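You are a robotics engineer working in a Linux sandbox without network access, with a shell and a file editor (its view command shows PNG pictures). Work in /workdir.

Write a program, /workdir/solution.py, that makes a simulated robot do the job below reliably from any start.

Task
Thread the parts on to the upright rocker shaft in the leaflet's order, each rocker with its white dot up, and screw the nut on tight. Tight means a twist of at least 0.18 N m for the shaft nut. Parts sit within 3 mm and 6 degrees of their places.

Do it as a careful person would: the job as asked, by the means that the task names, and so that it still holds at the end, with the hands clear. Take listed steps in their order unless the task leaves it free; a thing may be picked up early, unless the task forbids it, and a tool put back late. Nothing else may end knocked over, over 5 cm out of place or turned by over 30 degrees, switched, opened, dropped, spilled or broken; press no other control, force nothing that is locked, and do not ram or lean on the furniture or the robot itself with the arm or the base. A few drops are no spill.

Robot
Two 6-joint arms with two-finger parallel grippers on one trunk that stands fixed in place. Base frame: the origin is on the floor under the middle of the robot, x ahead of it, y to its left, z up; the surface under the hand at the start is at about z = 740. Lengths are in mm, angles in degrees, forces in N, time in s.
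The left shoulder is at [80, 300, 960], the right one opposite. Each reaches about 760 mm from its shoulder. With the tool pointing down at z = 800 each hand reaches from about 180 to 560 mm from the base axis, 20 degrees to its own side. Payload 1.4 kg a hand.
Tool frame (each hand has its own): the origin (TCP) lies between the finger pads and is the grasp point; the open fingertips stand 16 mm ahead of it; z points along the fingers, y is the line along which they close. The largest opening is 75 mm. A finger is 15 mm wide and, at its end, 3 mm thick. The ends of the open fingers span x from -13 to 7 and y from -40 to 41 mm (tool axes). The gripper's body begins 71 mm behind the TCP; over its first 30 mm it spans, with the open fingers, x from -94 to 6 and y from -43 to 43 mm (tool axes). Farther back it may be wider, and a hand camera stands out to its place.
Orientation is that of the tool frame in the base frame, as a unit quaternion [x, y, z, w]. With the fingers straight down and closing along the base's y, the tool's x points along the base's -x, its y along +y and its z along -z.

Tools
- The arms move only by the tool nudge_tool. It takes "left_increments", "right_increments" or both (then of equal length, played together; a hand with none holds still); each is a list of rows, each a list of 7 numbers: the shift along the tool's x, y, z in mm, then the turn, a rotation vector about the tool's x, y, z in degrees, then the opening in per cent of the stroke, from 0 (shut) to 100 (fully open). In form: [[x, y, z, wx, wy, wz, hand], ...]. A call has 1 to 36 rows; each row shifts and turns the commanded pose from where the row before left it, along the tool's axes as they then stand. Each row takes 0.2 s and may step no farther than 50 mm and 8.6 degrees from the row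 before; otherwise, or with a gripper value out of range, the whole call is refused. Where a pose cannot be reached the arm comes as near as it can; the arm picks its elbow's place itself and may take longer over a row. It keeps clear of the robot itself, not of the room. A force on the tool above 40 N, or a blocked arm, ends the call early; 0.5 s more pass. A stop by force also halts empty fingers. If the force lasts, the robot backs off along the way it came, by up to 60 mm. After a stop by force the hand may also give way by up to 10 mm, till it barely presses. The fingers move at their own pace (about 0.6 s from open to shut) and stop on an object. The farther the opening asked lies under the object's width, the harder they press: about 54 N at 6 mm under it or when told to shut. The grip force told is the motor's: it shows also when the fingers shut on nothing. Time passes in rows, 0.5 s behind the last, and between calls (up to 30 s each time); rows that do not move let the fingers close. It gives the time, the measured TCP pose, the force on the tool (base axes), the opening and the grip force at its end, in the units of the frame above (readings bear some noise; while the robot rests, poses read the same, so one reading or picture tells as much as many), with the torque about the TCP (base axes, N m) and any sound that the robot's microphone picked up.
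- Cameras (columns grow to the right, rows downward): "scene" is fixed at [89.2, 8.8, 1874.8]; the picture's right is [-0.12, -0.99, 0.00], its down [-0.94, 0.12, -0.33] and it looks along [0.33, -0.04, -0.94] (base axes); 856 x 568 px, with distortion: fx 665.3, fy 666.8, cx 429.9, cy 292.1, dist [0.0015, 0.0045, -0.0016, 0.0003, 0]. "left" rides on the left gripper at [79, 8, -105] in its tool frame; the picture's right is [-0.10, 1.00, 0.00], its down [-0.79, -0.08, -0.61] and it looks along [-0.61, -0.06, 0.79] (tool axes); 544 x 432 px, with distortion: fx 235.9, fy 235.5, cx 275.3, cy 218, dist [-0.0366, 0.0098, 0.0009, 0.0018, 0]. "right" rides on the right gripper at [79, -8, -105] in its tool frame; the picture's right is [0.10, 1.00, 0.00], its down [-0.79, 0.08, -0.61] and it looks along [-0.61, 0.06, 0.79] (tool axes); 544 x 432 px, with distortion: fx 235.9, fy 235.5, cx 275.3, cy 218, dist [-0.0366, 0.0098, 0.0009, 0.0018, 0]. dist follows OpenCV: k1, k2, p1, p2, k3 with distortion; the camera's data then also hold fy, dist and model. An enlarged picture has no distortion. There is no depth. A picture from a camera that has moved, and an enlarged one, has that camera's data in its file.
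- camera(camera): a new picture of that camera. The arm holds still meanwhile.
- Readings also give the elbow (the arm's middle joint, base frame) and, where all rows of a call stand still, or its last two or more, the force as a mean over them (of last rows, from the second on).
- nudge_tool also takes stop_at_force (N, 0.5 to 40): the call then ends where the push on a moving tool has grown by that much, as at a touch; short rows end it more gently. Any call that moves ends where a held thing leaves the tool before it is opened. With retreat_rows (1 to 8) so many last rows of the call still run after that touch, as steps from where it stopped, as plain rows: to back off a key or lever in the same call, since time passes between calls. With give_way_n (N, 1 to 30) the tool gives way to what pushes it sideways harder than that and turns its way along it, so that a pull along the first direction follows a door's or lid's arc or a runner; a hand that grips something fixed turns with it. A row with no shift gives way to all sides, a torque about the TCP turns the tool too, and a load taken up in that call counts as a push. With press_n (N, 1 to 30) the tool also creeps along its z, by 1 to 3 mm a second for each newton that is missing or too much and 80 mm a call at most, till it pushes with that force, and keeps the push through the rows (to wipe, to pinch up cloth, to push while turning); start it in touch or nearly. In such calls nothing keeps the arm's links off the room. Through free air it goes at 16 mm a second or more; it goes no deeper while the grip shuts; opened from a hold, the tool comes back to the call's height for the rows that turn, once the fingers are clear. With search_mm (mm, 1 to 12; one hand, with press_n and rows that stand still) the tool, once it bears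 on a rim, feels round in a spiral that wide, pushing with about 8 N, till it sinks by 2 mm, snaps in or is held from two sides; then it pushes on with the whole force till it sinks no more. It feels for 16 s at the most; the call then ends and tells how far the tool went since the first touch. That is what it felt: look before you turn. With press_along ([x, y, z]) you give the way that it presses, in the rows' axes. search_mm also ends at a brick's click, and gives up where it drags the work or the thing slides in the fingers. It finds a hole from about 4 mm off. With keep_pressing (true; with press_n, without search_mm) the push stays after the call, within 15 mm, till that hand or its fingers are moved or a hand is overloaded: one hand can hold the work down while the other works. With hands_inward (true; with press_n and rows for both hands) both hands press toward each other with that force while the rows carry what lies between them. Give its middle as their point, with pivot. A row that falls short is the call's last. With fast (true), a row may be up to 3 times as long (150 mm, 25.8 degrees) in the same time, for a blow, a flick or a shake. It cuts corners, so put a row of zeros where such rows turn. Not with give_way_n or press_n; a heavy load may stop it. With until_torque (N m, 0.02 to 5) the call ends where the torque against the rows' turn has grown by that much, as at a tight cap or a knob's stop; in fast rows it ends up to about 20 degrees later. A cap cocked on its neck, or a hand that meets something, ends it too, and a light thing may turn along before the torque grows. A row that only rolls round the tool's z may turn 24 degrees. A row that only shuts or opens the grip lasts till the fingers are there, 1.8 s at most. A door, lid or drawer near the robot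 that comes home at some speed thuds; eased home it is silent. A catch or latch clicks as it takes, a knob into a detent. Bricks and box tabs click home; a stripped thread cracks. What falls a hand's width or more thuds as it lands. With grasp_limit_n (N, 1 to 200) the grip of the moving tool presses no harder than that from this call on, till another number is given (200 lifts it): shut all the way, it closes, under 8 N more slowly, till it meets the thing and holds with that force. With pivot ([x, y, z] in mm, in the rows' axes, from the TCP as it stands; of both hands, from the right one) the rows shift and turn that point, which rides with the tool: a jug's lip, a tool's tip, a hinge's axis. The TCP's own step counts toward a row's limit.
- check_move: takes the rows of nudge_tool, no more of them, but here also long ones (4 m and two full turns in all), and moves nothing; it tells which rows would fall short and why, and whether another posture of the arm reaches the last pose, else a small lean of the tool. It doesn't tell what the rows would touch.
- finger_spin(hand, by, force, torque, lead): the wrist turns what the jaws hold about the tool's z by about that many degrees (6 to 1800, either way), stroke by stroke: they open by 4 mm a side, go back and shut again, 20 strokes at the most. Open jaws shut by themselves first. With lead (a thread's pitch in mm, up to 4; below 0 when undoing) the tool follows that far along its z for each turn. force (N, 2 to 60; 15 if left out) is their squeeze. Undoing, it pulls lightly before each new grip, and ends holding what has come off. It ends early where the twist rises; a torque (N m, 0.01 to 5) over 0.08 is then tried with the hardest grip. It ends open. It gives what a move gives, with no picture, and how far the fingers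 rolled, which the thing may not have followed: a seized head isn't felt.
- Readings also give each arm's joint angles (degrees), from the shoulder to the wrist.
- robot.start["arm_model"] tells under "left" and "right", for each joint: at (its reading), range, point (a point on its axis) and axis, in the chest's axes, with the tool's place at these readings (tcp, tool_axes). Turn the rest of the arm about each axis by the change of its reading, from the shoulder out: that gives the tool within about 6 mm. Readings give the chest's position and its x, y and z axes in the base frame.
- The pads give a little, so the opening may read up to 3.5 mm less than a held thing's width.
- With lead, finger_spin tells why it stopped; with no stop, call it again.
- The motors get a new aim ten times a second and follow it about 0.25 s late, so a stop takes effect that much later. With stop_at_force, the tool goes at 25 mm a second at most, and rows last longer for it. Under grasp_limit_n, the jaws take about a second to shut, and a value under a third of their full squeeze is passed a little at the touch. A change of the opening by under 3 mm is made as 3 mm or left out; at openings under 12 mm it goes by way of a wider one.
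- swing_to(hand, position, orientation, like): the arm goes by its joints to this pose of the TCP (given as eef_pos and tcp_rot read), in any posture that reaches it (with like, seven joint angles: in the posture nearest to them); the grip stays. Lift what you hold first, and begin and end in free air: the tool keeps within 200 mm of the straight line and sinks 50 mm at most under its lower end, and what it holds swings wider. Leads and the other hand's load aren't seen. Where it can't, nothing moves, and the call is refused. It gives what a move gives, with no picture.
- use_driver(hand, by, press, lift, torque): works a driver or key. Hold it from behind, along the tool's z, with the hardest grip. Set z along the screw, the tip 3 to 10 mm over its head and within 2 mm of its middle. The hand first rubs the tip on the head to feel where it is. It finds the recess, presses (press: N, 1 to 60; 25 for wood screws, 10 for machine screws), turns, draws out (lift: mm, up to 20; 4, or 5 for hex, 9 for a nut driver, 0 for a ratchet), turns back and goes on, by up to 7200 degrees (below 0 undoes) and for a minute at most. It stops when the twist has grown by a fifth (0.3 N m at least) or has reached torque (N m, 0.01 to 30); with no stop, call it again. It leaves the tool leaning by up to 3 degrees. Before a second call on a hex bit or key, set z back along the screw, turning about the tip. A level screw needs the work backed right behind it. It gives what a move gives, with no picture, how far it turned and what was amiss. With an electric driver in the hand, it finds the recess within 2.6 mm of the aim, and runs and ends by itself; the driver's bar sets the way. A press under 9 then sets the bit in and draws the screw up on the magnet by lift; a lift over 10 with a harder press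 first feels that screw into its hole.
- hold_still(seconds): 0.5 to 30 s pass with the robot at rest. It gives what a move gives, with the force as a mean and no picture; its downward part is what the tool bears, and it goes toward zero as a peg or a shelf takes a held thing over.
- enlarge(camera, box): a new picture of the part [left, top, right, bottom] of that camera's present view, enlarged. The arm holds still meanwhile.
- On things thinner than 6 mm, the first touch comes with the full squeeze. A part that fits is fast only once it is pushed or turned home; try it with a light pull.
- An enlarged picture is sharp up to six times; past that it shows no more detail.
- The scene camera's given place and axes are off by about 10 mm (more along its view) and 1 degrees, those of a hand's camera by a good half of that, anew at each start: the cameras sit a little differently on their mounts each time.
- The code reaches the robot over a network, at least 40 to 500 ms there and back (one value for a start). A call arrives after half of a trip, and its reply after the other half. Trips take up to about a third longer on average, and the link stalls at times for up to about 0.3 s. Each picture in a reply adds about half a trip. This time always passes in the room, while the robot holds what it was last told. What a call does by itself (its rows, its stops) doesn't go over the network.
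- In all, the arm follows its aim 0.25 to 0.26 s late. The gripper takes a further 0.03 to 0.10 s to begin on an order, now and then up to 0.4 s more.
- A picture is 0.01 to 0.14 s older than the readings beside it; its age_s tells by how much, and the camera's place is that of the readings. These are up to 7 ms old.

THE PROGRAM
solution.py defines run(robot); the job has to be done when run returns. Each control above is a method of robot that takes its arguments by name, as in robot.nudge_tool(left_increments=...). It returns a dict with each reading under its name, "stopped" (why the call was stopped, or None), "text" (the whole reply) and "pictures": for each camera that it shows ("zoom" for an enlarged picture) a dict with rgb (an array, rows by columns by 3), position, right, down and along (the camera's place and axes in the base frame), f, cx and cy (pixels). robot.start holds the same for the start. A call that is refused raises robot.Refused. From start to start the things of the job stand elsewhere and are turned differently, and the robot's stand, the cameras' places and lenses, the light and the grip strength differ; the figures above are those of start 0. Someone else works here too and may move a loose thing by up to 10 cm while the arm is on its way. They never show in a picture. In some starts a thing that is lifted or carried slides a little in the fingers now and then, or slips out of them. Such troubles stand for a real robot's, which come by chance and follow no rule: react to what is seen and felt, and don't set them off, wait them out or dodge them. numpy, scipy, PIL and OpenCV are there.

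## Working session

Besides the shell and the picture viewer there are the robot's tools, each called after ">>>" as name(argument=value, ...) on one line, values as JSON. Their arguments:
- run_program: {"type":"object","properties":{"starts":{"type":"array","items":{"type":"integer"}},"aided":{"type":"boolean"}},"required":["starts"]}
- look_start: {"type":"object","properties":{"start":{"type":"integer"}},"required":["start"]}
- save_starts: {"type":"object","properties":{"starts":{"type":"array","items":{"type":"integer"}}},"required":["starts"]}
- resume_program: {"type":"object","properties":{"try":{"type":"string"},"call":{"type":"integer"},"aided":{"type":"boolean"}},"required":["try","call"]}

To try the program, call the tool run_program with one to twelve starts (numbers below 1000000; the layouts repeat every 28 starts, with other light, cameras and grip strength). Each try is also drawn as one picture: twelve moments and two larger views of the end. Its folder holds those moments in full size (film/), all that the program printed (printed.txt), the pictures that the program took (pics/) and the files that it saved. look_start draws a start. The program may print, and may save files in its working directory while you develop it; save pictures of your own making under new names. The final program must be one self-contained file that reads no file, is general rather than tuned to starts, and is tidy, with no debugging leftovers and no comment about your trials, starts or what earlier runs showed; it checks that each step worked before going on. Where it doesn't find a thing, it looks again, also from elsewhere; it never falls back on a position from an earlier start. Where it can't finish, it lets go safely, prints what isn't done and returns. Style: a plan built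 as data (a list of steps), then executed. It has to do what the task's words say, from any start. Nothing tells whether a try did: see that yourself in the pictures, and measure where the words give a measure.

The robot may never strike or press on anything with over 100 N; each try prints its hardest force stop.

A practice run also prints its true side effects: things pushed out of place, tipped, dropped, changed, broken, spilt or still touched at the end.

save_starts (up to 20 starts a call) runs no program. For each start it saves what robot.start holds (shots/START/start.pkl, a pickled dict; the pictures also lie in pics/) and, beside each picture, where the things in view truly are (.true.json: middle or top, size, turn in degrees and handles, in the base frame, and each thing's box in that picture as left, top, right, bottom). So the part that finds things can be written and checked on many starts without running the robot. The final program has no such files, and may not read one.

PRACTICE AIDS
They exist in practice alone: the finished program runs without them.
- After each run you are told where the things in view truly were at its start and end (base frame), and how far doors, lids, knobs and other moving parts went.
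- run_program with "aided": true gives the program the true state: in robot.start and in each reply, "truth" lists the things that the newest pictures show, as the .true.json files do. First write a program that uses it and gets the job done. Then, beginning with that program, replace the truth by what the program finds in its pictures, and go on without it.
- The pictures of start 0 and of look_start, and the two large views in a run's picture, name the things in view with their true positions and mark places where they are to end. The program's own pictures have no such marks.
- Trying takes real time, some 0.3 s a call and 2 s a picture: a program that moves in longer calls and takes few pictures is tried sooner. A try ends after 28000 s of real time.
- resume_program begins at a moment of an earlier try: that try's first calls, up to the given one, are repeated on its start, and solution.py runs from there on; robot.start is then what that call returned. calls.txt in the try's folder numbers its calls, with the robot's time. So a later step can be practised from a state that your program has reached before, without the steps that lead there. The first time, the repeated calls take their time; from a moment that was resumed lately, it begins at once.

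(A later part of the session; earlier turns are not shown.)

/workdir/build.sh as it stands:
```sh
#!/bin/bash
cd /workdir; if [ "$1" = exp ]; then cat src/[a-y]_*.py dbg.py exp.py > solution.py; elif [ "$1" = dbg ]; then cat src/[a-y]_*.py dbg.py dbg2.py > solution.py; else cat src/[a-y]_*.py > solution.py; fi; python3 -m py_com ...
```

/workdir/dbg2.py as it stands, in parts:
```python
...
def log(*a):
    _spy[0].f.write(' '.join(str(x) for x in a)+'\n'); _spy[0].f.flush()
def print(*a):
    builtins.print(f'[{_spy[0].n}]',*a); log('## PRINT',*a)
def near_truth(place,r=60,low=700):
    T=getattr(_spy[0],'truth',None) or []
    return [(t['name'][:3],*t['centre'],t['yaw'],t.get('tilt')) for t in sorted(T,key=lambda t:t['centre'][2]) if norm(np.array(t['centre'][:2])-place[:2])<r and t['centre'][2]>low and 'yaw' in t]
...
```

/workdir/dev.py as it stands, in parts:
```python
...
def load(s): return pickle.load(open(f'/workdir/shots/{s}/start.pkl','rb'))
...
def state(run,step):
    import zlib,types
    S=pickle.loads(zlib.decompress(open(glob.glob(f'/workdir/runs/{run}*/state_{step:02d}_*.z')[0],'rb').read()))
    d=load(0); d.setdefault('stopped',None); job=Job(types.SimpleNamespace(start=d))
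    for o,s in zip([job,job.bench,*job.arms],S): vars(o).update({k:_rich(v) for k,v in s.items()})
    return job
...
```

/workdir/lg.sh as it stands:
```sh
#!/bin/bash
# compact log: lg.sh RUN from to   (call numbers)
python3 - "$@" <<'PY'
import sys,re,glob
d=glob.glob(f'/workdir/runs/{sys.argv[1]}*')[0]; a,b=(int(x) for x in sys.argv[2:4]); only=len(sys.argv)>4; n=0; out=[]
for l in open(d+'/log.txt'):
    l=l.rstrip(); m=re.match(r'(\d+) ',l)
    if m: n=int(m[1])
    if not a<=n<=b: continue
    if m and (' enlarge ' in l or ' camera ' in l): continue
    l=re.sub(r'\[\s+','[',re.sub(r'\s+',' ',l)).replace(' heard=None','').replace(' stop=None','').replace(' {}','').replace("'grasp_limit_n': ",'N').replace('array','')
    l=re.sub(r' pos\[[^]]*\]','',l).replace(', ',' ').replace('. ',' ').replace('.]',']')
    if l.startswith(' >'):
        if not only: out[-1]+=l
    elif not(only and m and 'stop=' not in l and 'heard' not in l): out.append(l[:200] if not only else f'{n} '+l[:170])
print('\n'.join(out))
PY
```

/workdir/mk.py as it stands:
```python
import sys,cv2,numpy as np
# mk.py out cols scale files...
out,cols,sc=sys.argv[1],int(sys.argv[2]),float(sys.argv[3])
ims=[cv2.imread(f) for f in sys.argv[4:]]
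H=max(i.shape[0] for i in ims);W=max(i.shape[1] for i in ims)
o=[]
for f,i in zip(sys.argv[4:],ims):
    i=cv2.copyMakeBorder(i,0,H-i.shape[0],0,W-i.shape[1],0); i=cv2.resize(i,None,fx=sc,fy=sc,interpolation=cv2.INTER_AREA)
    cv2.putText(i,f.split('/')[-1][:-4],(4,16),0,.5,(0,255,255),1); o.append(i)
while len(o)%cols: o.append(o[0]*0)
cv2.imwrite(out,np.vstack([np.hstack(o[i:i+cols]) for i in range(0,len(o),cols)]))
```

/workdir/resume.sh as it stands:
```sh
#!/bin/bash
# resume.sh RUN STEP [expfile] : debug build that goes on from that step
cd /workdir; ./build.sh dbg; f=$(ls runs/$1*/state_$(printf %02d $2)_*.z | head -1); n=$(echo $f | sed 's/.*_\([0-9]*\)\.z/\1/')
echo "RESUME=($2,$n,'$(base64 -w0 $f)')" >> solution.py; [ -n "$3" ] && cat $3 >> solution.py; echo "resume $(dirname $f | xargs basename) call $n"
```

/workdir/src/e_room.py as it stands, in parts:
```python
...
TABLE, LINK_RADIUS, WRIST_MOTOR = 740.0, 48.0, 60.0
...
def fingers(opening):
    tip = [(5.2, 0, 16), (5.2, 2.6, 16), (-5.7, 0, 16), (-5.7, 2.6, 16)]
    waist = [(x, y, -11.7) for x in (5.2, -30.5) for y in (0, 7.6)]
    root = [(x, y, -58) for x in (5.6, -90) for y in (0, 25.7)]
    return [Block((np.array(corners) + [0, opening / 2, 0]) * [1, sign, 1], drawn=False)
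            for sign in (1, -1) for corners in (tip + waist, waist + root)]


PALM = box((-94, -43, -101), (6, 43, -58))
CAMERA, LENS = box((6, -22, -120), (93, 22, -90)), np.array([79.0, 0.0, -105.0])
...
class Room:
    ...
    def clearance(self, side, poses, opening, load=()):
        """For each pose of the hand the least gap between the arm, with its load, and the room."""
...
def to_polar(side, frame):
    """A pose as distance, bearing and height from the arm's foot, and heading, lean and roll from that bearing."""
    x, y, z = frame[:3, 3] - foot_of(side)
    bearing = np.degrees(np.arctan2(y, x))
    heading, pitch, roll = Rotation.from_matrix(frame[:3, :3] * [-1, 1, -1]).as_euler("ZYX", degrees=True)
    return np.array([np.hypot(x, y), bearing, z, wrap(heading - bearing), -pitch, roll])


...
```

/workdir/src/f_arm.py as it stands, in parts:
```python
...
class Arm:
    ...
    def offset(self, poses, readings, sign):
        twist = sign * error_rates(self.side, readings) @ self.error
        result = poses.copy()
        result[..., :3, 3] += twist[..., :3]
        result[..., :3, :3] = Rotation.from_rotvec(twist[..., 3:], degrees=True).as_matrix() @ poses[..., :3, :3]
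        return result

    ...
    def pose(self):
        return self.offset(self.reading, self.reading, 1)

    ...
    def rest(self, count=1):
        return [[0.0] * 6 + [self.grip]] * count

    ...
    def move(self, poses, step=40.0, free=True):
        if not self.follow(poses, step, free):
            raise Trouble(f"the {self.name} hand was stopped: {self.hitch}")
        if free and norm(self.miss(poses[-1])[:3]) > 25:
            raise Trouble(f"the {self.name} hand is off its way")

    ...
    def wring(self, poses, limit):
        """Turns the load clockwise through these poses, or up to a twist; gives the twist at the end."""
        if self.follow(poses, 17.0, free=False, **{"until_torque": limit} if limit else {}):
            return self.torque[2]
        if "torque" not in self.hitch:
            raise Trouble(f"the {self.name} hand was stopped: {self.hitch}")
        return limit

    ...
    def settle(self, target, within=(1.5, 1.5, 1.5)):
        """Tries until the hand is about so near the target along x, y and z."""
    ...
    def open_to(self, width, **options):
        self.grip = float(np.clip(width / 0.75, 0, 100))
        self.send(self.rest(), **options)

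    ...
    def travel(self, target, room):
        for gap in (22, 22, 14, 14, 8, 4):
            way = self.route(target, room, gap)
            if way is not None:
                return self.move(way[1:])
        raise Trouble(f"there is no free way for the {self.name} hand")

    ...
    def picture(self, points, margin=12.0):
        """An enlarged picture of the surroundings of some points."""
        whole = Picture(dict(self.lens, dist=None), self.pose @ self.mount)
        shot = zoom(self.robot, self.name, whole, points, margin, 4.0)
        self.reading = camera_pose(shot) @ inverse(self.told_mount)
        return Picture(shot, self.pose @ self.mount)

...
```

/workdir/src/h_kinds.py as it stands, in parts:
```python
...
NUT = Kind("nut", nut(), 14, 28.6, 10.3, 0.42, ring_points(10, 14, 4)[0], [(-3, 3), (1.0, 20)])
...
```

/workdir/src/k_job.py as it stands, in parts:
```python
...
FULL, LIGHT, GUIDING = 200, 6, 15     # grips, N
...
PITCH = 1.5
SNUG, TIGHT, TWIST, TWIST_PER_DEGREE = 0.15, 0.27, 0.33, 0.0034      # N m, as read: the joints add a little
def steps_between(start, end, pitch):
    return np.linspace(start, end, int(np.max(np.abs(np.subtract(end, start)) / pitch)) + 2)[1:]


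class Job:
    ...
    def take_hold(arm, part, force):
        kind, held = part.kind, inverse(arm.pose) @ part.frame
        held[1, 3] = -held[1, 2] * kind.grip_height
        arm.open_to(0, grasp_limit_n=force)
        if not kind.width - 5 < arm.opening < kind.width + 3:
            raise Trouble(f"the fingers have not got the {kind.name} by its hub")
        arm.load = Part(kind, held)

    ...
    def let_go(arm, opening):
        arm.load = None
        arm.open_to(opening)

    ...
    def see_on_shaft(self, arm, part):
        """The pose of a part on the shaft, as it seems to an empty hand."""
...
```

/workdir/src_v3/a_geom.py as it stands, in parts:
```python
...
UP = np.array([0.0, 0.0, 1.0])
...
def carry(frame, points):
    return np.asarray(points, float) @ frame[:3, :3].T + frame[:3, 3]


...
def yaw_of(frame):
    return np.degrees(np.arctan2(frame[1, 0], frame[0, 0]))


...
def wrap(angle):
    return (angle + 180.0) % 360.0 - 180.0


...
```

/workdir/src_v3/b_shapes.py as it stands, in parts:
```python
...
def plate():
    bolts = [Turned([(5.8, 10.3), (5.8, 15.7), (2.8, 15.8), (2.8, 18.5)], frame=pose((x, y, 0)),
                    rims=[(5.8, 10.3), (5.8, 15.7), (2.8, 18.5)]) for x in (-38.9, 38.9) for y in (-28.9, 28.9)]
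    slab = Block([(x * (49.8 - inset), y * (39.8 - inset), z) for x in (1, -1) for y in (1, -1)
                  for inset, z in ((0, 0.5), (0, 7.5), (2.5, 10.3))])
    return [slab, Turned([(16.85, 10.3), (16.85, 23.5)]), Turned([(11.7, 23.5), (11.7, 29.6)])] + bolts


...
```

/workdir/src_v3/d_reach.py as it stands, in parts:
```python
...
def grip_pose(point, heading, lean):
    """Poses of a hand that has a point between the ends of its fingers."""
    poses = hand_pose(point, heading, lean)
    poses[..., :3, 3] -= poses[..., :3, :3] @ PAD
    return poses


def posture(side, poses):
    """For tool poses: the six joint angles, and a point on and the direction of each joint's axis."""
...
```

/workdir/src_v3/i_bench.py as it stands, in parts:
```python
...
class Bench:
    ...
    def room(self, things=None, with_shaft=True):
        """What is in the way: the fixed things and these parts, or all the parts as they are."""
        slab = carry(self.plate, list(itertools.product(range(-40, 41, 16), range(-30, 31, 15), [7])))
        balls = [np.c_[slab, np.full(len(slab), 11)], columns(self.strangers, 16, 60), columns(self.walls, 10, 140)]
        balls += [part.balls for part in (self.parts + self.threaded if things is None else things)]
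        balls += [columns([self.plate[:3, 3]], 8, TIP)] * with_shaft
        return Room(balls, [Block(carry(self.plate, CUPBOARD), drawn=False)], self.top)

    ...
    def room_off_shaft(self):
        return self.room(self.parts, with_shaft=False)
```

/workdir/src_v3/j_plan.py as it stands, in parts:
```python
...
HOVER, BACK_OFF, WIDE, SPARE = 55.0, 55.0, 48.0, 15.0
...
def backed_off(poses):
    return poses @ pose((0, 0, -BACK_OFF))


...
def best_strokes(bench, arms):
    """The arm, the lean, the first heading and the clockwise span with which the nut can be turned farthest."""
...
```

```bash
cd /workdir; cat > t53.py <<'EOF'
from dev import *
st,rec=pickle.load(open('runs/031_start71/rec.pkl','rb'))
job=state('031_start71',5); arm=job.arms[0]; b=job.bench
for n,h,kw,o in rec:
    if n in (80,81,83):
        R=pose(o['left_eef_pos'],Rotation.from_quat(o['left_tcp_rot']).as_matrix()); P=arm.offset(R,R,1); a,j,ax=posture(1,P)
        print(n,to_polar(1,P).round(1),a.round(),'cam z',carry(P,CAMERA.corners)[:,2].min().round(1),'cam xy',carry(P,LENS).round(),'fing',min(carry(P,f.corners)[:,2].min() for f in fingers(24)).round(1),'palm',carry(P,PALM.corners)[:,2].min().round(),'clr',b.room_off_shaft().clearance(1,P[None],24).round(1))
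        if n==83: print(o['text'][:700]); print(np.round(kw['left_increments'],1))
print([(p.kind.name[:3],p.frame[:2,3].round()) for p in b.parts])
for n,h,kw,o in rec:
    if n==79: print([k for k in o if k not in st])
EOF
python3 t53.py; for s in 57 63 64 65 69 73; do echo start $s; grep -B1 "> wring" runs/031_start$s/log.txt | grep -v "^--" | paste - - | tail -6 | sed 's/pos\[[^]]*\]//; s/heard=None//; s/stop=stopped.*> wring/STOP/; s/.until_torque.: 0.15//; s/  */ /g' | cut -c1-200; done; d=runs/031_start71; python3 mk.py view/a.png 2 1 $d/d022* $d/d023*
```

```text
80 [560.  -44.9 -33.4 -27.2  59.2  -0.5] [ 38.  32.  92.   1.  61. -19.] cam z 892.8 cam xy [417.  29. 913.] fing 913.9 palm 951.0 clr [137.8]
81 [ 560.2  -45.  -162.8  -27.    58.8   -0.9] [ 38.  48.  99. -20.  60. -20.] cam z 764.1 cam xy [417.  28. 784.] fing 784.3 palm 822.0 clr [17.7]
83 [ 560.7  -45.1 -169.6  -28.9   55.1   -1.8] [ 38.  49.  94. -12.  59. -23.] cam z 765.1 cam xy [423.  30. 786.] fing 776.7 palm 818.0 clr [11.8]
time: 165.6
left_eef_pos: [445.6, -113.1, 810.3]
left_tcp_rot: [0.531, 0.687, -0.307, 0.389]
left_contact_force: [0.4, 0.3, -1.0]
left_torque: [-0.12, -0.08, -0.01]
left_opening: 23.8
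left_gripper_force: 14.6
left_joint angles: [39.6, 46.7, 0.0, 97.7, -18.3, 59.3, -19.9]
left_elbow: [223.1, 165.0, 1141.0]
right_eef_pos: [91.6, -536.0, 1011.1]
right_tcp_rot: [0.618, 0.764, -0.126, 0.14]
right_contact_force: [0.8, 0.3, 0.7]
right_torque: [-0.01, 0.02, -0.02]
right_opening: 58.0
right_gripper_force: 0.1
right_joint angles: [-81.9, -17.4, 0.0, 112.3, 63.5, 89.6, -3.9]
right_elbow: [52.0, -242.0, 1211.9]
left joints allow a turn about the tool's z of: [100.0, -140.0]
chest position: [-0.1, 0.0, 9
[[6.3 0.2 7.3 2.9 4.8 1.6 0. ]
 [0.  0.  0.  0.  0.  0.  0. ]]
[('red', array([ 433., -333.])), ('nut', array([ 523., -328.])), ('red', array([ 541., -204.])), ('ped', array([636., -80.])), ('blu', array([444., 121.])), ('blu', array([338.,   4.])), ('ped', array([531.,  81.])), ('ped', array([482., -16.])), ('red', array([357., -94.])), ('col', array([602.,  -6.])), ('spr', array([599.,  68.])), ('spr', array([ 355., -305.]))]
['left_mean force', 'right_mean force', "left joints allow a turn about the tool's z of"]
start 57
689 t1488.8 right rows17 g0 {} o26.0 gf51.3 F[-2.8, -3.2, 0.1] T[0.06, 0.04, 0.09] stop=None	 > wring miss [ 0.5 -0.5 -0.3 -0.3 -0.2 -0.4] free 29
694 t1502.3 right rows17 g0 {} o26.0 gf50.6 F[-1.6, -4.1, 0.0] T[-0.01, 0.11, 0.04] stop=None	 > wring miss [ 1.1 -0.6 0.4 -0.1 -0.2 -0.5] free 29
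699 t1515.5 right rows17 g0 {} o26.0 gf50.1 F[-2.6, -3.8, 0.0] T[0.04, 0.01, 0.0] stop=None	 > wring miss [ 1. -0.8 0. -0.1 -0.5 -0.2] free 29
705 t1529.3 right rows17 g0 {} o26.0 gf50.6 F[-5.7, -7.1, 0.2] T[0.13, 0.06, 0.11] stop=None	 > wring miss [ 1.3 -1.3 1.4 -0.1 -0.4 -0.7] free 30
710 t1541.9 right rows17 g0 {} o26.0 gf50.9 F[-0.5, 0.7, 1.9] T[0.09, 0.02, -0.03] STOP miss [ -0. 7.3 -1.3 -0.2 0.2 -56.1] free 30
716 t1550.9 right rows8 g0 {} o26.0 gf51.7 F[1.6, -0.4, 1.0] T[0.06, -0.16, 0.29] stop=None	 > wring miss [-0.7 -1.6 0.1 -0. 0.5 -1.4] free 31
start 63
638 t1315.0 right rows17 g0 {} o26.0 gf60.1 F[-1.9, -4.0, 0.2] T[0.06, 0.01, 0.11] stop=None	 > wring miss [-0.4 0.7 -1.9 0.4 0.6 -0.4] free 27
643 t1328.3 right rows17 g0 {} o26.0 gf60.1 F[-0.3, -4.2, -0.1] T[0.01, 0.05, 0.09] stop=None	 > wring miss [-0.9 0.9 -0.9 0.3 0.5 -0.2] free 27
648 t1341.7 right rows17 g0 {} o26.0 gf59.9 F[-2.3, -3.4, 0.3] T[0.05, -0.05, 0.04] stop=None	 > wring miss [-0.6 0.7 -1.2 0.5 0.5 -0.3] free 28
653 t1354.7 right rows17 g0 {} o26.0 gf59.9 F[-1.5, -3.1, 0.2] T[0.01, -0.1, 0.03] stop=None	 > wring miss [-0.6 0.8 -1.4 0.3 0.2 -0.3] free 28
657 t1366.4 right rows17 g0 {} o26.0 gf59.8 F[1.6, 2.6, 3.6] T[0.02, -0.04, -0.13] STOP miss [ -0. 7.1 -1.3 0.2 0.1 -50.7] free 28
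662 t1375.1 right rows8 g0 {} o26.1 gf56.9 F[6.9, 0.1, 1.7] T[0.12, 0.23, 0.44] stop=None	 > wring miss [-1.5 -1.5 -0.2 0.1 0.8 -1.5] free 33
start 64
554 t1220.9 left rows17 g0 {} o26.2 gf50.3 F[-5.6, 0.6, -0.4] T[-0.07, -0.13, 0.08] stop=None	 > wring miss [-0.3 -2.6 0.1 -0.3 -0.2 -0.3] free 28
561 t1236.4 left rows17 g0 {} o26.2 gf50.0 F[-4.3, 0.2, -0.1] T[-0.01, -0.05, 0.05] stop=None	 > wring miss [ 0. -1.3 -1.4 0.1 -0.1 -0.4] free 28
567 t1250.9 left rows17 g0 {} o26.2 gf50.1 F[2.1, -1.0, 2.1] T[0.11, -0.07, -0.05] STOP miss [ 6.6 1. 0. -0.3 -0.3 -46.3] free 28
572 t1260.1 left rows8 g0 {} o26.2 gf50.5 F[2.8, -3.9, 2.1] T[-0.07, 0.04, 0.25] stop=None	 > wring miss [-2.7 -0.1 -1.9 0.9 0.2 -1.6] free 36
576 t1266.8 left rows4 g0 {} o26.8 gf50.2 F[1.5, -3.7, 1.7] T[-0.06, 0.05, 0.25] stop=None	 > wring miss [-2.7 -1.7 -1.4 0.6 0.4 -1.4] free 36
582 t1274.4 left rows4 g0 {} o26.3 gf49.0 F[1.9, -3.7, 0.9] T[-0.17, 0.0, 0.28] stop=None	 > wring miss [-1.7 -1.2 0.9 0.6 -0.1 -1.9] free 36
start 65
545 t1194.3 right rows17 g0 {} o25.9 gf58.2 F[-1.9, -2.9, -0.2] T[0.02, -0.14, 0.05] stop=None	 > wring miss [-0.1 -0.9 -0.9 0.1 0.3 -0.1] free 27
549 t1206.8 right rows17 g0 {} o25.9 gf57.8 F[-1.0, -3.7, -0.1] T[0.0, 0.04, 0.02] stop=None	 > wring miss [-0.6 -0.4 -0.4 0.3 0.2 -0.5] free 28
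553 t1219.9 right rows17 g0 {} o25.9 gf58.6 F[-1.5, -4.2, -0.3] T[0.15, 0.03, 0.07] stop=None	 > wring miss [ 0.2 -0.8 -0.8 0.4 0.4 -0.2] free 28
558 t1232.0 right rows17 g0 {} o25.9 gf57.9 F[-1.5, -3.6, -0.2] T[0.04, -0.01, 0.07] stop=None	 > wring miss [-0.4 -0.7 -0.6 0.3 0.4 -0.4] free 28
563 t1243.8 right rows17 g0 {} o25.9 gf58.0 F[0.3, 1.0, 0.1] T[0.03, 0.12, -0.04] STOP miss [ -1.3 8.5 -1.2 0.1 0.6 -71.6] free 28
568 t1252.5 right rows8 g0 {} o26.7 gf57.5 F[2.9, -0.6, 1.4] T[-0.01, 0.08, 0.28] stop=None	 > wring miss [ 0.2 -1.4 -2. 0.2 1.1 -1.6] free 32
start 69
643 t1331.1 left rows17 g0 {} o26.0 gf50.0 F[-3.8, 0.5, -0.2] T[-0.04, -0.03, 0.01] stop=None	 > wring miss [ 0.1 -1.5 -0.2 -0.4 -0.2 -0.5] free 29
647 t1344.3 left rows17 g0 {} o26.0 gf50.1 F[-3.7, 0.9, -0.3] T[0.05, 0.04, 0.09] stop=None	 > wring miss [-0. -1.7 -1.3 -0. -0.1 -0.4] free 29
651 t1357.5 left rows17 g0 {} o26.0 gf49.8 F[-5.0, 1.0, -0.2] T[-0.03, -0.16, 0.0] stop=None	 > wring miss [-0.3 -1.7 -0.5 -0.4 -0.1 -0.4] free 29
656 t1370.5 left rows17 g0 {} o26.0 gf49.8 F[-5.2, 0.1, 0.0] T[-0.04, -0.07, 0.04] stop=None	 > wring miss [ 0.1 -1.6 -0.6 -0.2 -0. -0.1] free 29
660 t1380.9 left rows17 g0 {} o26.0 gf50.2 F[0.3, -0.1, -0.1] T[0.11, -0.04, -0.01] STOP miss [ 7.5 4.2 -1.5 0. 0. -66.5] free 29
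664 t1387.6 left rows8 g0 {} o26.5 gf49.9 F[-0.9, -3.0, 0.7] T[-0.05, 0.1, 0.34] stop=None	 > wring miss [-0.3 -0.9 -0.3 0.6 -0.4 -2.1] free 34
start 73
601 t1182.7 right rows17 g0 {} o26.5 gf58.9 F[-1.4, -3.9, -0.7] T[-0.22, 0.21, 0.02] stop=None	 > wring miss [-0.5 -0. -0.9 0.3 0.3 -0.4] free 31
606 t1195.7 right rows17 g0 {} o26.2 gf59.4 F[-0.8, -3.4, -0.2] T[-0.23, 0.22, 0.04] stop=None	 > wring miss [-0.7 0.3 -0.2 0.4 0.6 -0.4] free 31
611 t1207.8 right rows17 g0 {} o26.2 gf58.8 F[-1.8, -3.9, 0.2] T[-0.06, 0.03, 0.08] stop=None	 > wring miss [-0.8 0. 0.1 0.2 0.2 -0.1] free 31
615 t1221.3 right rows17 g0 {} o26.2 gf58.2 F[0.8, 2.1, 2.0] T[0.08, 0.07, -0.04] STOP miss [ 0.1 6. -0.8 0.2 0.2 -43.8] free 31
622 t1231.2 right rows8 g0 {} o26.9 gf59.1 F[3.8, 0.6, 1.0] T[-0.04, 0.02, 0.22] stop=None	 > wring miss [-0.1 -0.9 0.2 0.2 0.1 -1.5] free 31
626 t1237.2 right rows6 g0 {} o26.2 gf59.4 F[3.4, -0.7, 1.0] T[-0.01, -0.02, 0.3] stop=None	 > wring miss [ 0.1 -1.7 -2.4 -0.4 1.1 -1.6] free 31
```

View /workdir/view/a.png

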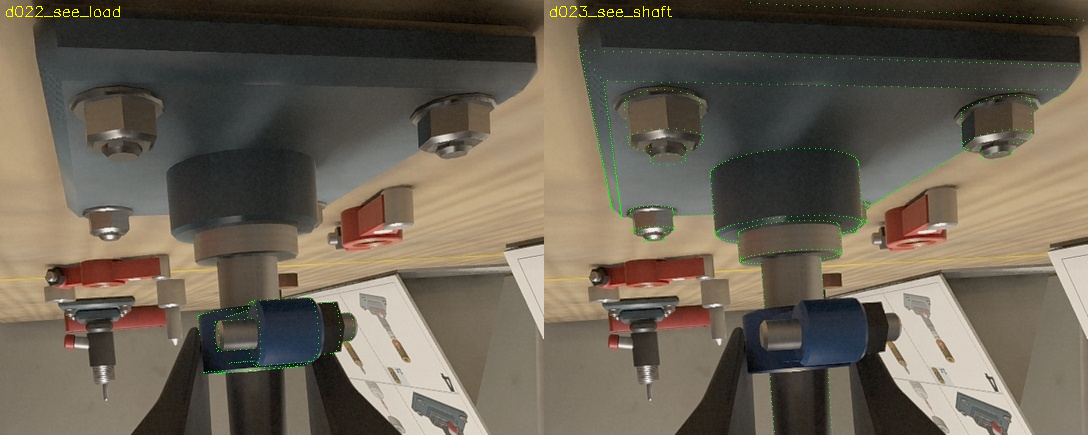

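```bash
cd /workdir; cat > exp_nut2.py <<'EOF'

def experiment(job):
    bench, nut, kind = job.bench, job.bench.newest, NUT
    arm, lean, first, span = best_strokes(bench, job.arms); R=job.robot
    def around(angles, press=0.0):
        return grip_pose(nut.frame[:3, 3] + (kind.grip_height - press) * UP, first - angles, lean)
    def tr(tag):
        arm.picture(nut.corners,60); T=near_truth(bench.plate[:3,3],45,930); log('## EXP',tag,[(t[0],t[3],t[4]) for t in T])
    def reads(tag,n):
        T=[list(arm.torque)]; F=[]
        for _ in range(n):
            o=R.hold_still(seconds=0.5); T.append(o[arm.name+'_torque']); F.append(o[arm.name+'_contact_force'])
        log('## EXP',tag,'Tz',[t[2] for t in T],'mean',np.mean(T,0).round(2),'F',np.mean(F,0).round(1) if F else '', 'o',arm.opening)
    arm.open_to(WIDE, grasp_limit_n=FULL)
    arm.travel(backed_off(around(0)), bench.room())
    nut.frame = job.see_on_shaft(arm, nut)
    arm.move([around(0)], 8.0)
    o=R.check_move(**{arm.name+'_increments':arm.rest()}); log('## EXP',list(o))
    log('## EXP',arm.name,lean,span)
    for stroke in range(40):
        if stroke % 4 == 0: nut.frame = job.see_on_shaft(arm, nut)
        arm.settle(around(0)); tr('before')
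        job.take_hold(arm, nut, FULL)
        tw = arm.wring(around(steps_between(0, span, 8.0), 1.0), SNUG)
        hit=arm.hitch
        job.let_go(arm, WIDE)
        angle = wrap(first + 180 - yaw_of(arm.pose)); log('## EXP turned',round(angle),hit is not None)
        nut.frame[2, 3] = max(nut.frame[2, 3] - PITCH * angle / 360, TABLE + bench.seat - 2)
        arm.move(around(steps_between(angle, 0, 8.0)), 17.0)
        if hit: break
    for angle in (20,20,20,20,20,20,53):
        arm.settle(around(0))
        arm.wring(around(steps_between(0, angle, 8.0), 1.0), None); reads(f'dry {angle}',4)
        arm.move(around(steps_between(angle, 0, 8.0)), 17.0); arm.settle(around(0)); tr('before')
        job.take_hold(arm, nut, FULL)
        arm.wring(around(steps_between(0, angle, 8.0), 1.0), None); reads(f'loaded {angle}',3)
        job.let_go(arm, WIDE)
        arm.move(around(steps_between(angle, 0, 8.0)), 17.0)
    tr('end')
EOF
./resume.sh 031_start64 29 exp_nut2.py; ./resume.sh 031_start63 29 exp_nut2.py;  ./resume.sh 031_start64 29 exp_nut2.py
```

```text
resume 031_start64 call 476
resume 031_start63 call 560
resume 031_start64 call 476
```

>>> resume_program(try="031_start64", call=476, aided=true)

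```text
start 64: the program ran to its end; ended at 1391 s after 213 calls; force stops 0; side effects: none; picture: runs/032_start64/film.png
truly, at the start (base frame, mm): inlet rocker middle [261.0, 205.0, 747.0], turned 115.0 degrees; shaft pedestal middle [472.0, 262.0, 749.0], turned -10.0 degrees; exhaust rocker middle [414.0, -214.0, 747.0], turned -35.0 degrees; spacer spring middle [335.0, 227.0, 750.0], turned -108.0 degrees; inlet rocker middle [303.0, 315.0, 747.0], turned -32.0 degrees; shaft pedestal middle [556.0, -57.0, 749.0], turned 3.0 degrees; exhaust rocker middle [564.0, 59.0, 747.0], turned 118.0 degrees; spacer spring middle [298.0, 81.0, 750.0], turned 140.0 degrees; inlet rocker middle [397.0, -40.0, 747.0], turned -142.0 degrees; shaft pedestal middle [394.0, 335.0, 749.0], turned -38.0 degrees; exhaust rocker middle [506.0, 159.0, 747.0], turned 109.0 degrees; end collar middle [430.0, 201.0, 744.0], turned 180.0 degrees; shaft nut middle [293.0, -19.0, 747.0], turned 100.0 degrees; new nozzle middle [435.0, -280.0, 767.0], turned 90.0 degrees; new spacer middle [345.0, -280.0, 746.0], turned 90.0 degrees; rusty spacer middle [535.0, -280.0, 746.0], turned 90.0 degrees
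truly, at the end (base frame, mm): inlet rocker middle [405.0, 88.0, 908.0], turned -97.0 degrees; shaft pedestal middle [396.0, 91.0, 859.0], turned -95.0 degrees; spacer spring middle [405.0, 90.0, 892.0], turned -127.0 degrees; inlet rocker middle [406.0, 88.0, 843.0], turned -94.0 degrees; shaft pedestal middle [396.0, 92.0, 924.0], turned -98.0 degrees; exhaust rocker middle [405.0, 86.0, 875.0], turned -96.0 degrees; spacer spring middle [405.0, 89.0, 826.0], turned 115.0 degrees; inlet rocker middle [406.0, 88.0, 777.0], turned -89.0 degrees; shaft pedestal middle [395.0, 90.0, 793.0], turned -90.0 degrees; exhaust rocker middle [405.0, 86.0, 940.0], turned -99.0 degrees; end collar middle [405.0, 90.0, 951.0], turned 103.0 degrees; shaft nut middle [405.0, 90.0, 962.0], turned 73.0 degrees; leaflet middle [771.0, 28.0, 873.0], turned -80.0 degrees; new nozzle middle [435.0, -280.0, 767.0], turned 90.0 degrees; new spacer middle [345.0, -280.0, 746.0], turned 90.0 degrees; scrap tray middle [405.0, -700.0, 755.0], turned -90.0 degrees
truly, parts that move: right spares cupboard door turns from 0 (shut) to 105 (open) degrees: 0 at the start, 0 to 0 on the way, 0 at the end
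[689] cpu 2
```

```bash
cd /workdir; grep "## EXP" runs/032_start64/log.txt | sed -n '1,2p;3,200p' | cut -c1-330 | (head -2; echo; tail -34); ./resume.sh 031_start63 29 exp_nut2.py
```

```text
## EXP ['stopped', 'text', 'every row is in reach', 'truth', 'pictures']
## EXP left 50 120.0

resume 031_start63 call 560
```

```bash
cd /workdir; grep "## EXP" runs/032_start64/log.txt | tail -30 | cut -c1-200
```

```text
## EXP before [('exh', 941.0, -86.0), ('end', 952.0, 117.0), ('sha', 964.0, -134.0)]
## EXP turned 120 False
## EXP before [('exh', 941.0, -86.0), ('end', 952.0, 117.0), ('sha', 964.0, 105.0)]
## EXP turned 120 False
## EXP before [('exh', 941.0, -86.0), ('end', 952.0, 117.0), ('sha', 963.0, -15.0)]
## EXP turned 120 False
## EXP before [('exh', 941.0, -86.0), ('end', 952.0, 117.0), ('sha', 963.0, -135.0)]
## EXP turned 67 True
## EXP dry 20 Tz [0.04, 0.05, 0.03, 0.03, 0.05] mean [0.03 0.01 0.04] F [ 1.5 -3.   0.5] o 48.1
## EXP before [('exh', 941.0, -89.0), ('end', 952.0, 114.0), ('sha', 963.0, 158.0)]
## EXP loaded 20 Tz [0.1, 0.02, -0.01, 0.07] mean [-0.2  -0.09  0.05] F [ 1.2 -2.   0.5] o 26.2
## EXP dry 20 Tz [0.1, 0.06, 0.07, 0.07, 0.05] mean [0.03 0.02 0.07] F [ 1.4 -2.9  1. ] o 48.2
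## EXP before [('exh', 941.0, -89.0), ('end', 952.0, 113.0), ('sha', 963.0, 142.0)]
## EXP loaded 20 Tz [0.15, 0.16, 0.19, 0.18] mean [-0.   -0.04  0.17] F [ 1.7 -4.3  1.1] o 26.6
## EXP dry 20 Tz [0.05, 0.03, 0.02, 0.03, 0.04] mean [0.03 0.   0.03] F [ 1.1 -2.6  0.5] o 47.8
## EXP before [('exh', 941.0, -91.0), ('end', 952.0, 111.0), ('sha', 963.0, 123.0)]
## EXP loaded 20 Tz [0.19, 0.2, 0.14, 0.19] mean [-0.11 -0.04  0.18] F [ 1.3 -3.5  0.7] o 26.2
## EXP dry 20 Tz [0.05, 0.02, 0.04, 0.04, 0.04] mean [ 0.03 -0.01  0.04] F [ 2.6 -2.8  0.9] o 48.1
## EXP before [('exh', 941.0, -92.0), ('end', 952.0, 110.0), ('sha', 963.0, 114.0)]
## EXP loaded 20 Tz [0.18, 0.16, 0.18, 0.19] mean [-0.06 -0.    0.18] F [ 2.3 -3.5  0.8] o 26.6
## EXP dry 20 Tz [0.01, 0.04, 0.01, 0.0, 0.02] mean [0.04 0.   0.02] F [ 2.  -3.2  1. ] o 47.8
## EXP before [('exh', 941.0, -93.0), ('end', 951.0, 109.0), ('sha', 962.0, 104.0)]
## EXP loaded 20 Tz [0.28, 0.26, 0.26, 0.27] mean [-0.1   0.08  0.27] F [ 1.6 -3.7  1.3] o 26.3
## EXP dry 20 Tz [0.06, 0.0, 0.09, 0.06, 0.04] mean [ 0.03 -0.01  0.05] F [ 1.6 -2.9  0.8] o 48.2
## EXP before [('exh', 940.0, -95.0), ('end', 951.0, 106.0), ('sha', 962.0, 88.0)]
## EXP loaded 20 Tz [0.27, 0.25, 0.27, 0.25] mean [-0.1   0.08  0.26] F [ 1.7 -3.3  0.8] o 26.2
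## EXP dry 53 Tz [0.0, 0.05, 0.07, 0.0, 0.01] mean [0.03 0.04 0.03] F [ 1.8 -1.8  0.6] o 48.2
## EXP before [('exh', 940.0, -96.0), ('end', 951.0, 105.0), ('sha', 962.0, 86.0)]
## EXP loaded 53 Tz [0.32, 0.22, 0.18, 0.19] mean [-0.09  0.13  0.23] F [ 1.7 -2.3  0.3] o 26.6
## EXP end [('exh', 940.0, -99.0), ('end', 951.0, 103.0), ('sha', 962.0, 73.0)]
```

>>> resume_program(try="031_start63", call=560, aided=true)

```text
start 63: the program ran to its end; ended at 1505 s after 224 calls; force stops 0; side effects: none; picture: runs/033_start63/film.png
truly, at the start (base frame, mm): inlet rocker middle [312.0, -110.0, 747.0], turned 91.0 degrees; shaft pedestal middle [512.0, 102.0, 749.0], turned -69.0 degrees; exhaust rocker middle [376.0, -352.0, 747.0], turned 130.0 degrees; spacer spring middle [596.0, -223.0, 750.0], turned 17.0 degrees; inlet rocker middle [308.0, 29.0, 747.0], turned -92.0 degrees; shaft pedestal middle [572.0, -134.0, 749.0], turned -34.0 degrees; exhaust rocker middle [346.0, -211.0, 747.0], turned 88.0 degrees; spacer spring middle [518.0, -358.0, 750.0], turned 145.0 degrees; inlet rocker middle [384.0, -86.0, 747.0], turned -61.0 degrees; shaft pedestal middle [491.0, 12.0, 749.0], turned 101.0 degrees; exhaust rocker middle [474.0, -244.0, 747.0], turned -26.0 degrees; end collar middle [550.0, -263.0, 744.0], turned 75.0 degrees; shaft nut middle [390.0, -425.0, 747.0], turned -96.0 degrees; new spacer middle [395.0, -480.0, 746.0], turned 90.0 degrees; new nozzle middle [485.0, -480.0, 767.0], turned 90.0 degrees; rusty spacer middle [585.0, -480.0, 746.0], turned 90.0 degrees
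truly, at the end (base frame, mm): inlet rocker middle [455.0, -112.0, 908.0], turned -97.0 degrees; shaft pedestal middle [445.0, -109.0, 859.0], turned -95.0 degrees; exhaust rocker middle [456.0, -114.0, 809.0], turned -92.0 degrees; spacer spring middle [455.0, -110.0, 891.0], turned 10.0 degrees; inlet rocker middle [455.0, -112.0, 777.0], turned -88.0 degrees; shaft pedestal middle [446.0, -110.0, 793.0], turned -88.0 degrees; exhaust rocker middle [455.0, -114.0, 940.0], turned -98.0 degrees; inlet rocker middle [455.0, -112.0, 843.0], turned -95.0 degrees; shaft pedestal middle [446.0, -108.0, 924.0], turned -99.0 degrees; exhaust rocker middle [455.0, -114.0, 875.0], turned -95.0 degrees; end collar middle [455.0, -110.0, 951.0], turned 57.0 degrees; shaft nut middle [455.0, -110.0, 962.0], turned -126.0 degrees; leaflet middle [807.0, -87.0, 873.0], turned -105.0 degrees; right spares cupboard door middle [529.0, 538.0, 920.0], turned to 0.0 degrees (shut 0.0, open 105.0)
truly, parts that move: right spares cupboard door turns from 0 (shut) to 105 (open) degrees: 0 at the start, 0 to 0 on the way, 0 at the end
[784] cpu 2
```

```bash
cd /workdir; grep "## EXP" runs/033_start63/log.txt | sed -n 2p;  grep "## EXP" runs/033_start63/log.txt | tail -26 | cut -c1-200; grep -h "rows17" runs/033_start63/log.txt | tail -4 | sed 's/pos\[[^]]*\]//' | cut -c1-150;  ./lg.sh 033_start63 690 712 | cut -c1-200; cat exp_nut.py | head -60
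```

```text
## EXP right 50 120.0
## EXP before [('exh', 941.0, -84.0), ('end', 952.0, 73.0), ('sha', 963.0, 161.0)]
## EXP turned 119 False
## EXP before [('exh', 941.0, -84.0), ('end', 952.0, 73.0), ('sha', 963.0, 41.0)]
## EXP turned 60 True
## EXP dry 20 Tz [0.07, 0.05, 0.01, 0.05, 0.04] mean [0.   0.02 0.04] F [ 3.7 -0.   1.1] o 48.0
## EXP before [('exh', 941.0, -86.0), ('end', 952.0, 69.0), ('sha', 963.0, -19.0)]
## EXP loaded 20 Tz [0.1, 0.11, 0.11, 0.11] mean [0.05 0.16 0.11] F [ 4.6 -0.7  1. ] o 26.0
## EXP dry 20 Tz [0.05, 0.05, 0.03, 0.05, 0.03] mean [0.01 0.04 0.04] F [ 3.8 -0.   1. ] o 48.0
## EXP before [('exh', 941.0, -87.0), ('end', 952.0, 68.0), ('sha', 963.0, -39.0)]
## EXP loaded 20 Tz [0.22, 0.15, 0.18, 0.15] mean [0.03 0.07 0.18] F [ 4.4 -0.6  1.2] o 26.7
## EXP dry 20 Tz [0.01, 0.05, 0.03, 0.04, 0.04] mean [0.   0.03 0.03] F [ 4.3 -0.1  0.6] o 47.7
## EXP before [('exh', 941.0, -89.0), ('end', 952.0, 67.0), ('sha', 963.0, -58.0)]
## EXP loaded 20 Tz [0.27, 0.18, 0.22, 0.22] mean [0.16 0.07 0.22] F [ 4.2  0.1 -0.2] o 26.0
## EXP dry 20 Tz [0.07, 0.04, 0.04, 0.04, 0.0] mean [0.01 0.03 0.04] F [4.  0.  1.2] o 48.0
## EXP before [('exh', 941.0, -90.0), ('end', 952.0, 66.0), ('sha', 963.0, -69.0)]
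## EXP loaded 20 Tz [0.22, 0.24, 0.24, 0.2] mean [0.   0.01 0.22] F [ 3.9 -0.7  1.1] o 26.8
## EXP dry 20 Tz [0.08, 0.06, 0.06, 0.02, 0.03] mean [0.02 0.01 0.05] F [ 3.8 -0.4  0.9] o 47.8
## EXP before [('exh', 941.0, -91.0), ('end', 951.0, 64.0), ('sha', 962.0, -83.0)]
## EXP loaded 20 Tz [0.3, 0.21, 0.28, 0.29] mean [-0.04 -0.02  0.27] F [ 4.9 -0.4  1. ] o 26.1
## EXP dry 20 Tz [0.03, 0.07, 0.03, 0.02, 0.02] mean [0.   0.03 0.03] F [ 3.4 -0.2  0.9] o 48.1
## EXP before [('exh', 940.0, -93.0), ('end', 951.0, 62.0), ('sha', 962.0, -97.0)]
## EXP loaded 20 Tz [0.31, 0.26, 0.24, 0.23] mean [0.02 0.03 0.26] F [ 4.9 -0.3  0.2] o 26.0
## EXP dry 53 Tz [0.05, 0.07, 0.06, 0.03, -0.01] mean [-0.02  0.04  0.04] F [3.4 0.4 0.4] o 48.0
## EXP before [('exh', 940.0, -94.0), ('end', 951.0, 61.0), ('sha', 962.0, -98.0)]
## EXP loaded 53 Tz [0.5, 0.34, 0.33, 0.29] mean [-0.1   0.05  0.37] F [4.7 0.7 0.4] o 26.4
## EXP end [('exh', 940.0, -98.0), ('end', 951.0, 57.0), ('sha', 962.0, -126.0)]
669 t1355.0 right rows17 g64 {}  o48.0 gf0.1 F[-4.1, 1.5, -0.7] T[0.02, -0.01, -0.04] heard=None stop=None
673 t1363.2 right rows17 g0 {'until_torque': 0.15}  o26.0 gf59.8 F[-1.9, -3.8, -0.3] T[-0.03, 0.11, 0.07] heard=None stop=None
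675 t1368.3 right rows17 g64 {}  o48.0 gf0.0 F[-4.4, 1.2, -1.5] T[-0.03, -0.02, -0.01] heard=None stop=None
680 t1377.1 right rows17 g0 {'until_torque': 0.15}  o26.0 gf59.8 F[-0.5, 0.6, 0.4] T[0.14, -0.04, -0.01] heard=None stop=stopped in row 9 (right hand)
690 t1389.8 right rows1 g0 {N200} o26.0 gf60.2 F[-4.7 0.2 0.0] T[-0.05 -0.08 -0.01]
691 t1391.3 right rows4 g0 o26.0 gf59.7 F[4.2 0.6 0.9] T[0.04 0.15 0.1] > wring miss [0.4 -1.6 -1.5 -0.4 0.4 -0.6] free 32
692 hold_still {'seconds': 0.5}
693 hold_still {'seconds': 0.5}
694 hold_still {'seconds': 0.5}
## EXP loaded 20 Tz [0.1 0.11 0.11 0.11] mean [0.05 0.16 0.11] F [4.6 -0.7 1 ] o 26.0
695 t1396.6 right rows1 g64 o48.0 gf0.1 F[0.2 -0.9 0.4] T[0.0 -0.02 0.02]
696 t1398.1 right rows4 g64 o48.0 gf0.1 F[-4.6 -0.1 -0.8] T[-0.01 -0.04 -0.04] > experiment miss [2.4 0.3 1.3 -0.1 0 0.3] free 29
697 t1399.2 right rows2 g64 o48.0 gf0.1 F[-4.5 -0.1 -0.7] T[-0.05 -0.01 -0.05] > experiment miss [0.6 -0.3 0.9 -0.1 -0.2 -0 ] free 29
698 t1400.6 right rows4 g64 o48.0 gf0.1 F[4.3 -1.8 1.8] T[0.0 0.08 0.05] > wring miss [-0.2 0.1 -1.2 -0.3 0.3 -0.3] free 32
699 hold_still {'seconds': 0.5}
700 hold_still {'seconds': 0.5}
701 hold_still {'seconds': 0.5}
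702 hold_still {'seconds': 0.5}
## EXP dry 20 Tz [0.05 0.05 0.03 0.05 0.03] mean [0.01 0.04 0.04] F [3.8 -0 1 ] o 48.0
703 t1406.6 right rows4 g64 o48.0 gf0.1 F[-7.5 0.5 -3.0] T[-0.06 -0.07 -0.06] > experiment miss [0.1 0.8 0.1 -0.2 -0.1 -0.1] free 29
## EXP before [('exh' 941.0 -87.0) ('end' 952.0 68.0) ('sha' 963.0 -39.0)]
705 t1408.4 right rows1 g0 {N200} o26.7 gf60.1 F[-0.9 0.3 -0.7] T[0.04 0.16 0.06]
706 t1409.9 right rows4 g0 o26.7 gf60.5 F[4.9 -0.5 1.0] T[0.06 0.05 0.22] > wring miss [0.4 -1.4 -1.8 -0.5 0.1 -0.9] free 32
707 hold_still {'seconds': 0.5}
708 hold_still {'seconds': 0.5}
709 hold_still {'seconds': 0.5}
## EXP loaded 20 Tz [0.22 0.15 0.18 0.15] mean [0.03 0.07 0.18] F [4.4 -0.6 1.2] o 26.7
710 t1414.7 right rows1 g64 o47.7 gf0.0 F[-0.7 -0.7 -0.3] T[0.01 0.0 0.01]
711 t1416.2 right rows4 g64 o47.7 gf0.2 F[-2.6 0.2 -0.9] T[-0.03 -0.03 -0.03] > experiment miss [0.1 0 -0.2 -0.2 0.1 0 ] free 29
712 t1417.7 right rows4 g64 o47.7 gf0.0 F[4.2 0.3 1.6] T[0.02 0.03 0.01] > wring miss [-0.8 -1.1 -3.3 -0.1 0.6 -0.1] free 32
def experiment(job):
    for step in PLAN[26:29]: carry_out(job,step)
    self=job; kind=NUT; bench=job.bench; R=_spy[0]; nut=bench.newest
    arm, lean, headings = best_strokes(bench, self.arms)
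    def show(tag):
        r=arm.reply; R.camera(camera='scene')
        builtins.print(tag,'t',r['time'],'Tz',r[arm.name+'_torque'][2],'h%.1f'%(yaw_of(arm.pose)%360-180),'m%.1f'%M[0],[t[4] for t in near_truth(job.bench.plate[:3,3],45,900)],r.get('heard') or '', 'STOP' if r['stopped'] else '')
    M=[0]
    def around(some_headings, sink=0.0):
        return grip_pose(nut.frame[:3, 3] + (kind.grip_height - sink) * UP, some_headings, lean)
    arm.open_to(WIDE, grasp_limit_n=FULL)
    arm.travel(backed_off(around(headings[0])), bench.room())
    nut.frame = self.see_on_shaft(arm, nut); show('begin')
    for stroke in range(25):
        arm.move(around(headings[::-1] if stroke else headings[:1]), 17.0 if stroke else 8.0)
        if stroke % 4 == 0:
            nut.frame = self.see_on_shaft(arm, nut)
        arm.settle(around(headings[0]))
        self.take_hold(arm, nut, FULL)
        ran_free = arm.follow(around(headings[1:], 1.0), 17.0, free=False, until_torque=0.15)
        M[0]=arm.miss(around(headings[-1]))[5]; r=arm.reply
        self.let_go(arm, WIDE); arm.reply=r
        if stroke>12: show(stroke)
        if not ran_free: break
        nut.frame = moved(nut.frame, -UP * PITCH * np.ptp(headings) / 360)
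    h=yaw_of(arm.pose)%360-180
    arm.move(around(steps_between(h,30+to_polar(arm.side,bench.plate)[1],7.5)),17.0); h=30+to_polar(arm.side,bench.plate)[1]
    arm.settle(around(h)); self.take_hold(arm,nut,FULL); show('shut')
    for a in (3,3,3,3,6,6,12,12):
        h-=a; arm.follow([around(h,1.0)],17.0,free=False); M[0]=arm.miss(around(h))[5]; show(a)
    self.let_go(arm,WIDE); show('open')
```

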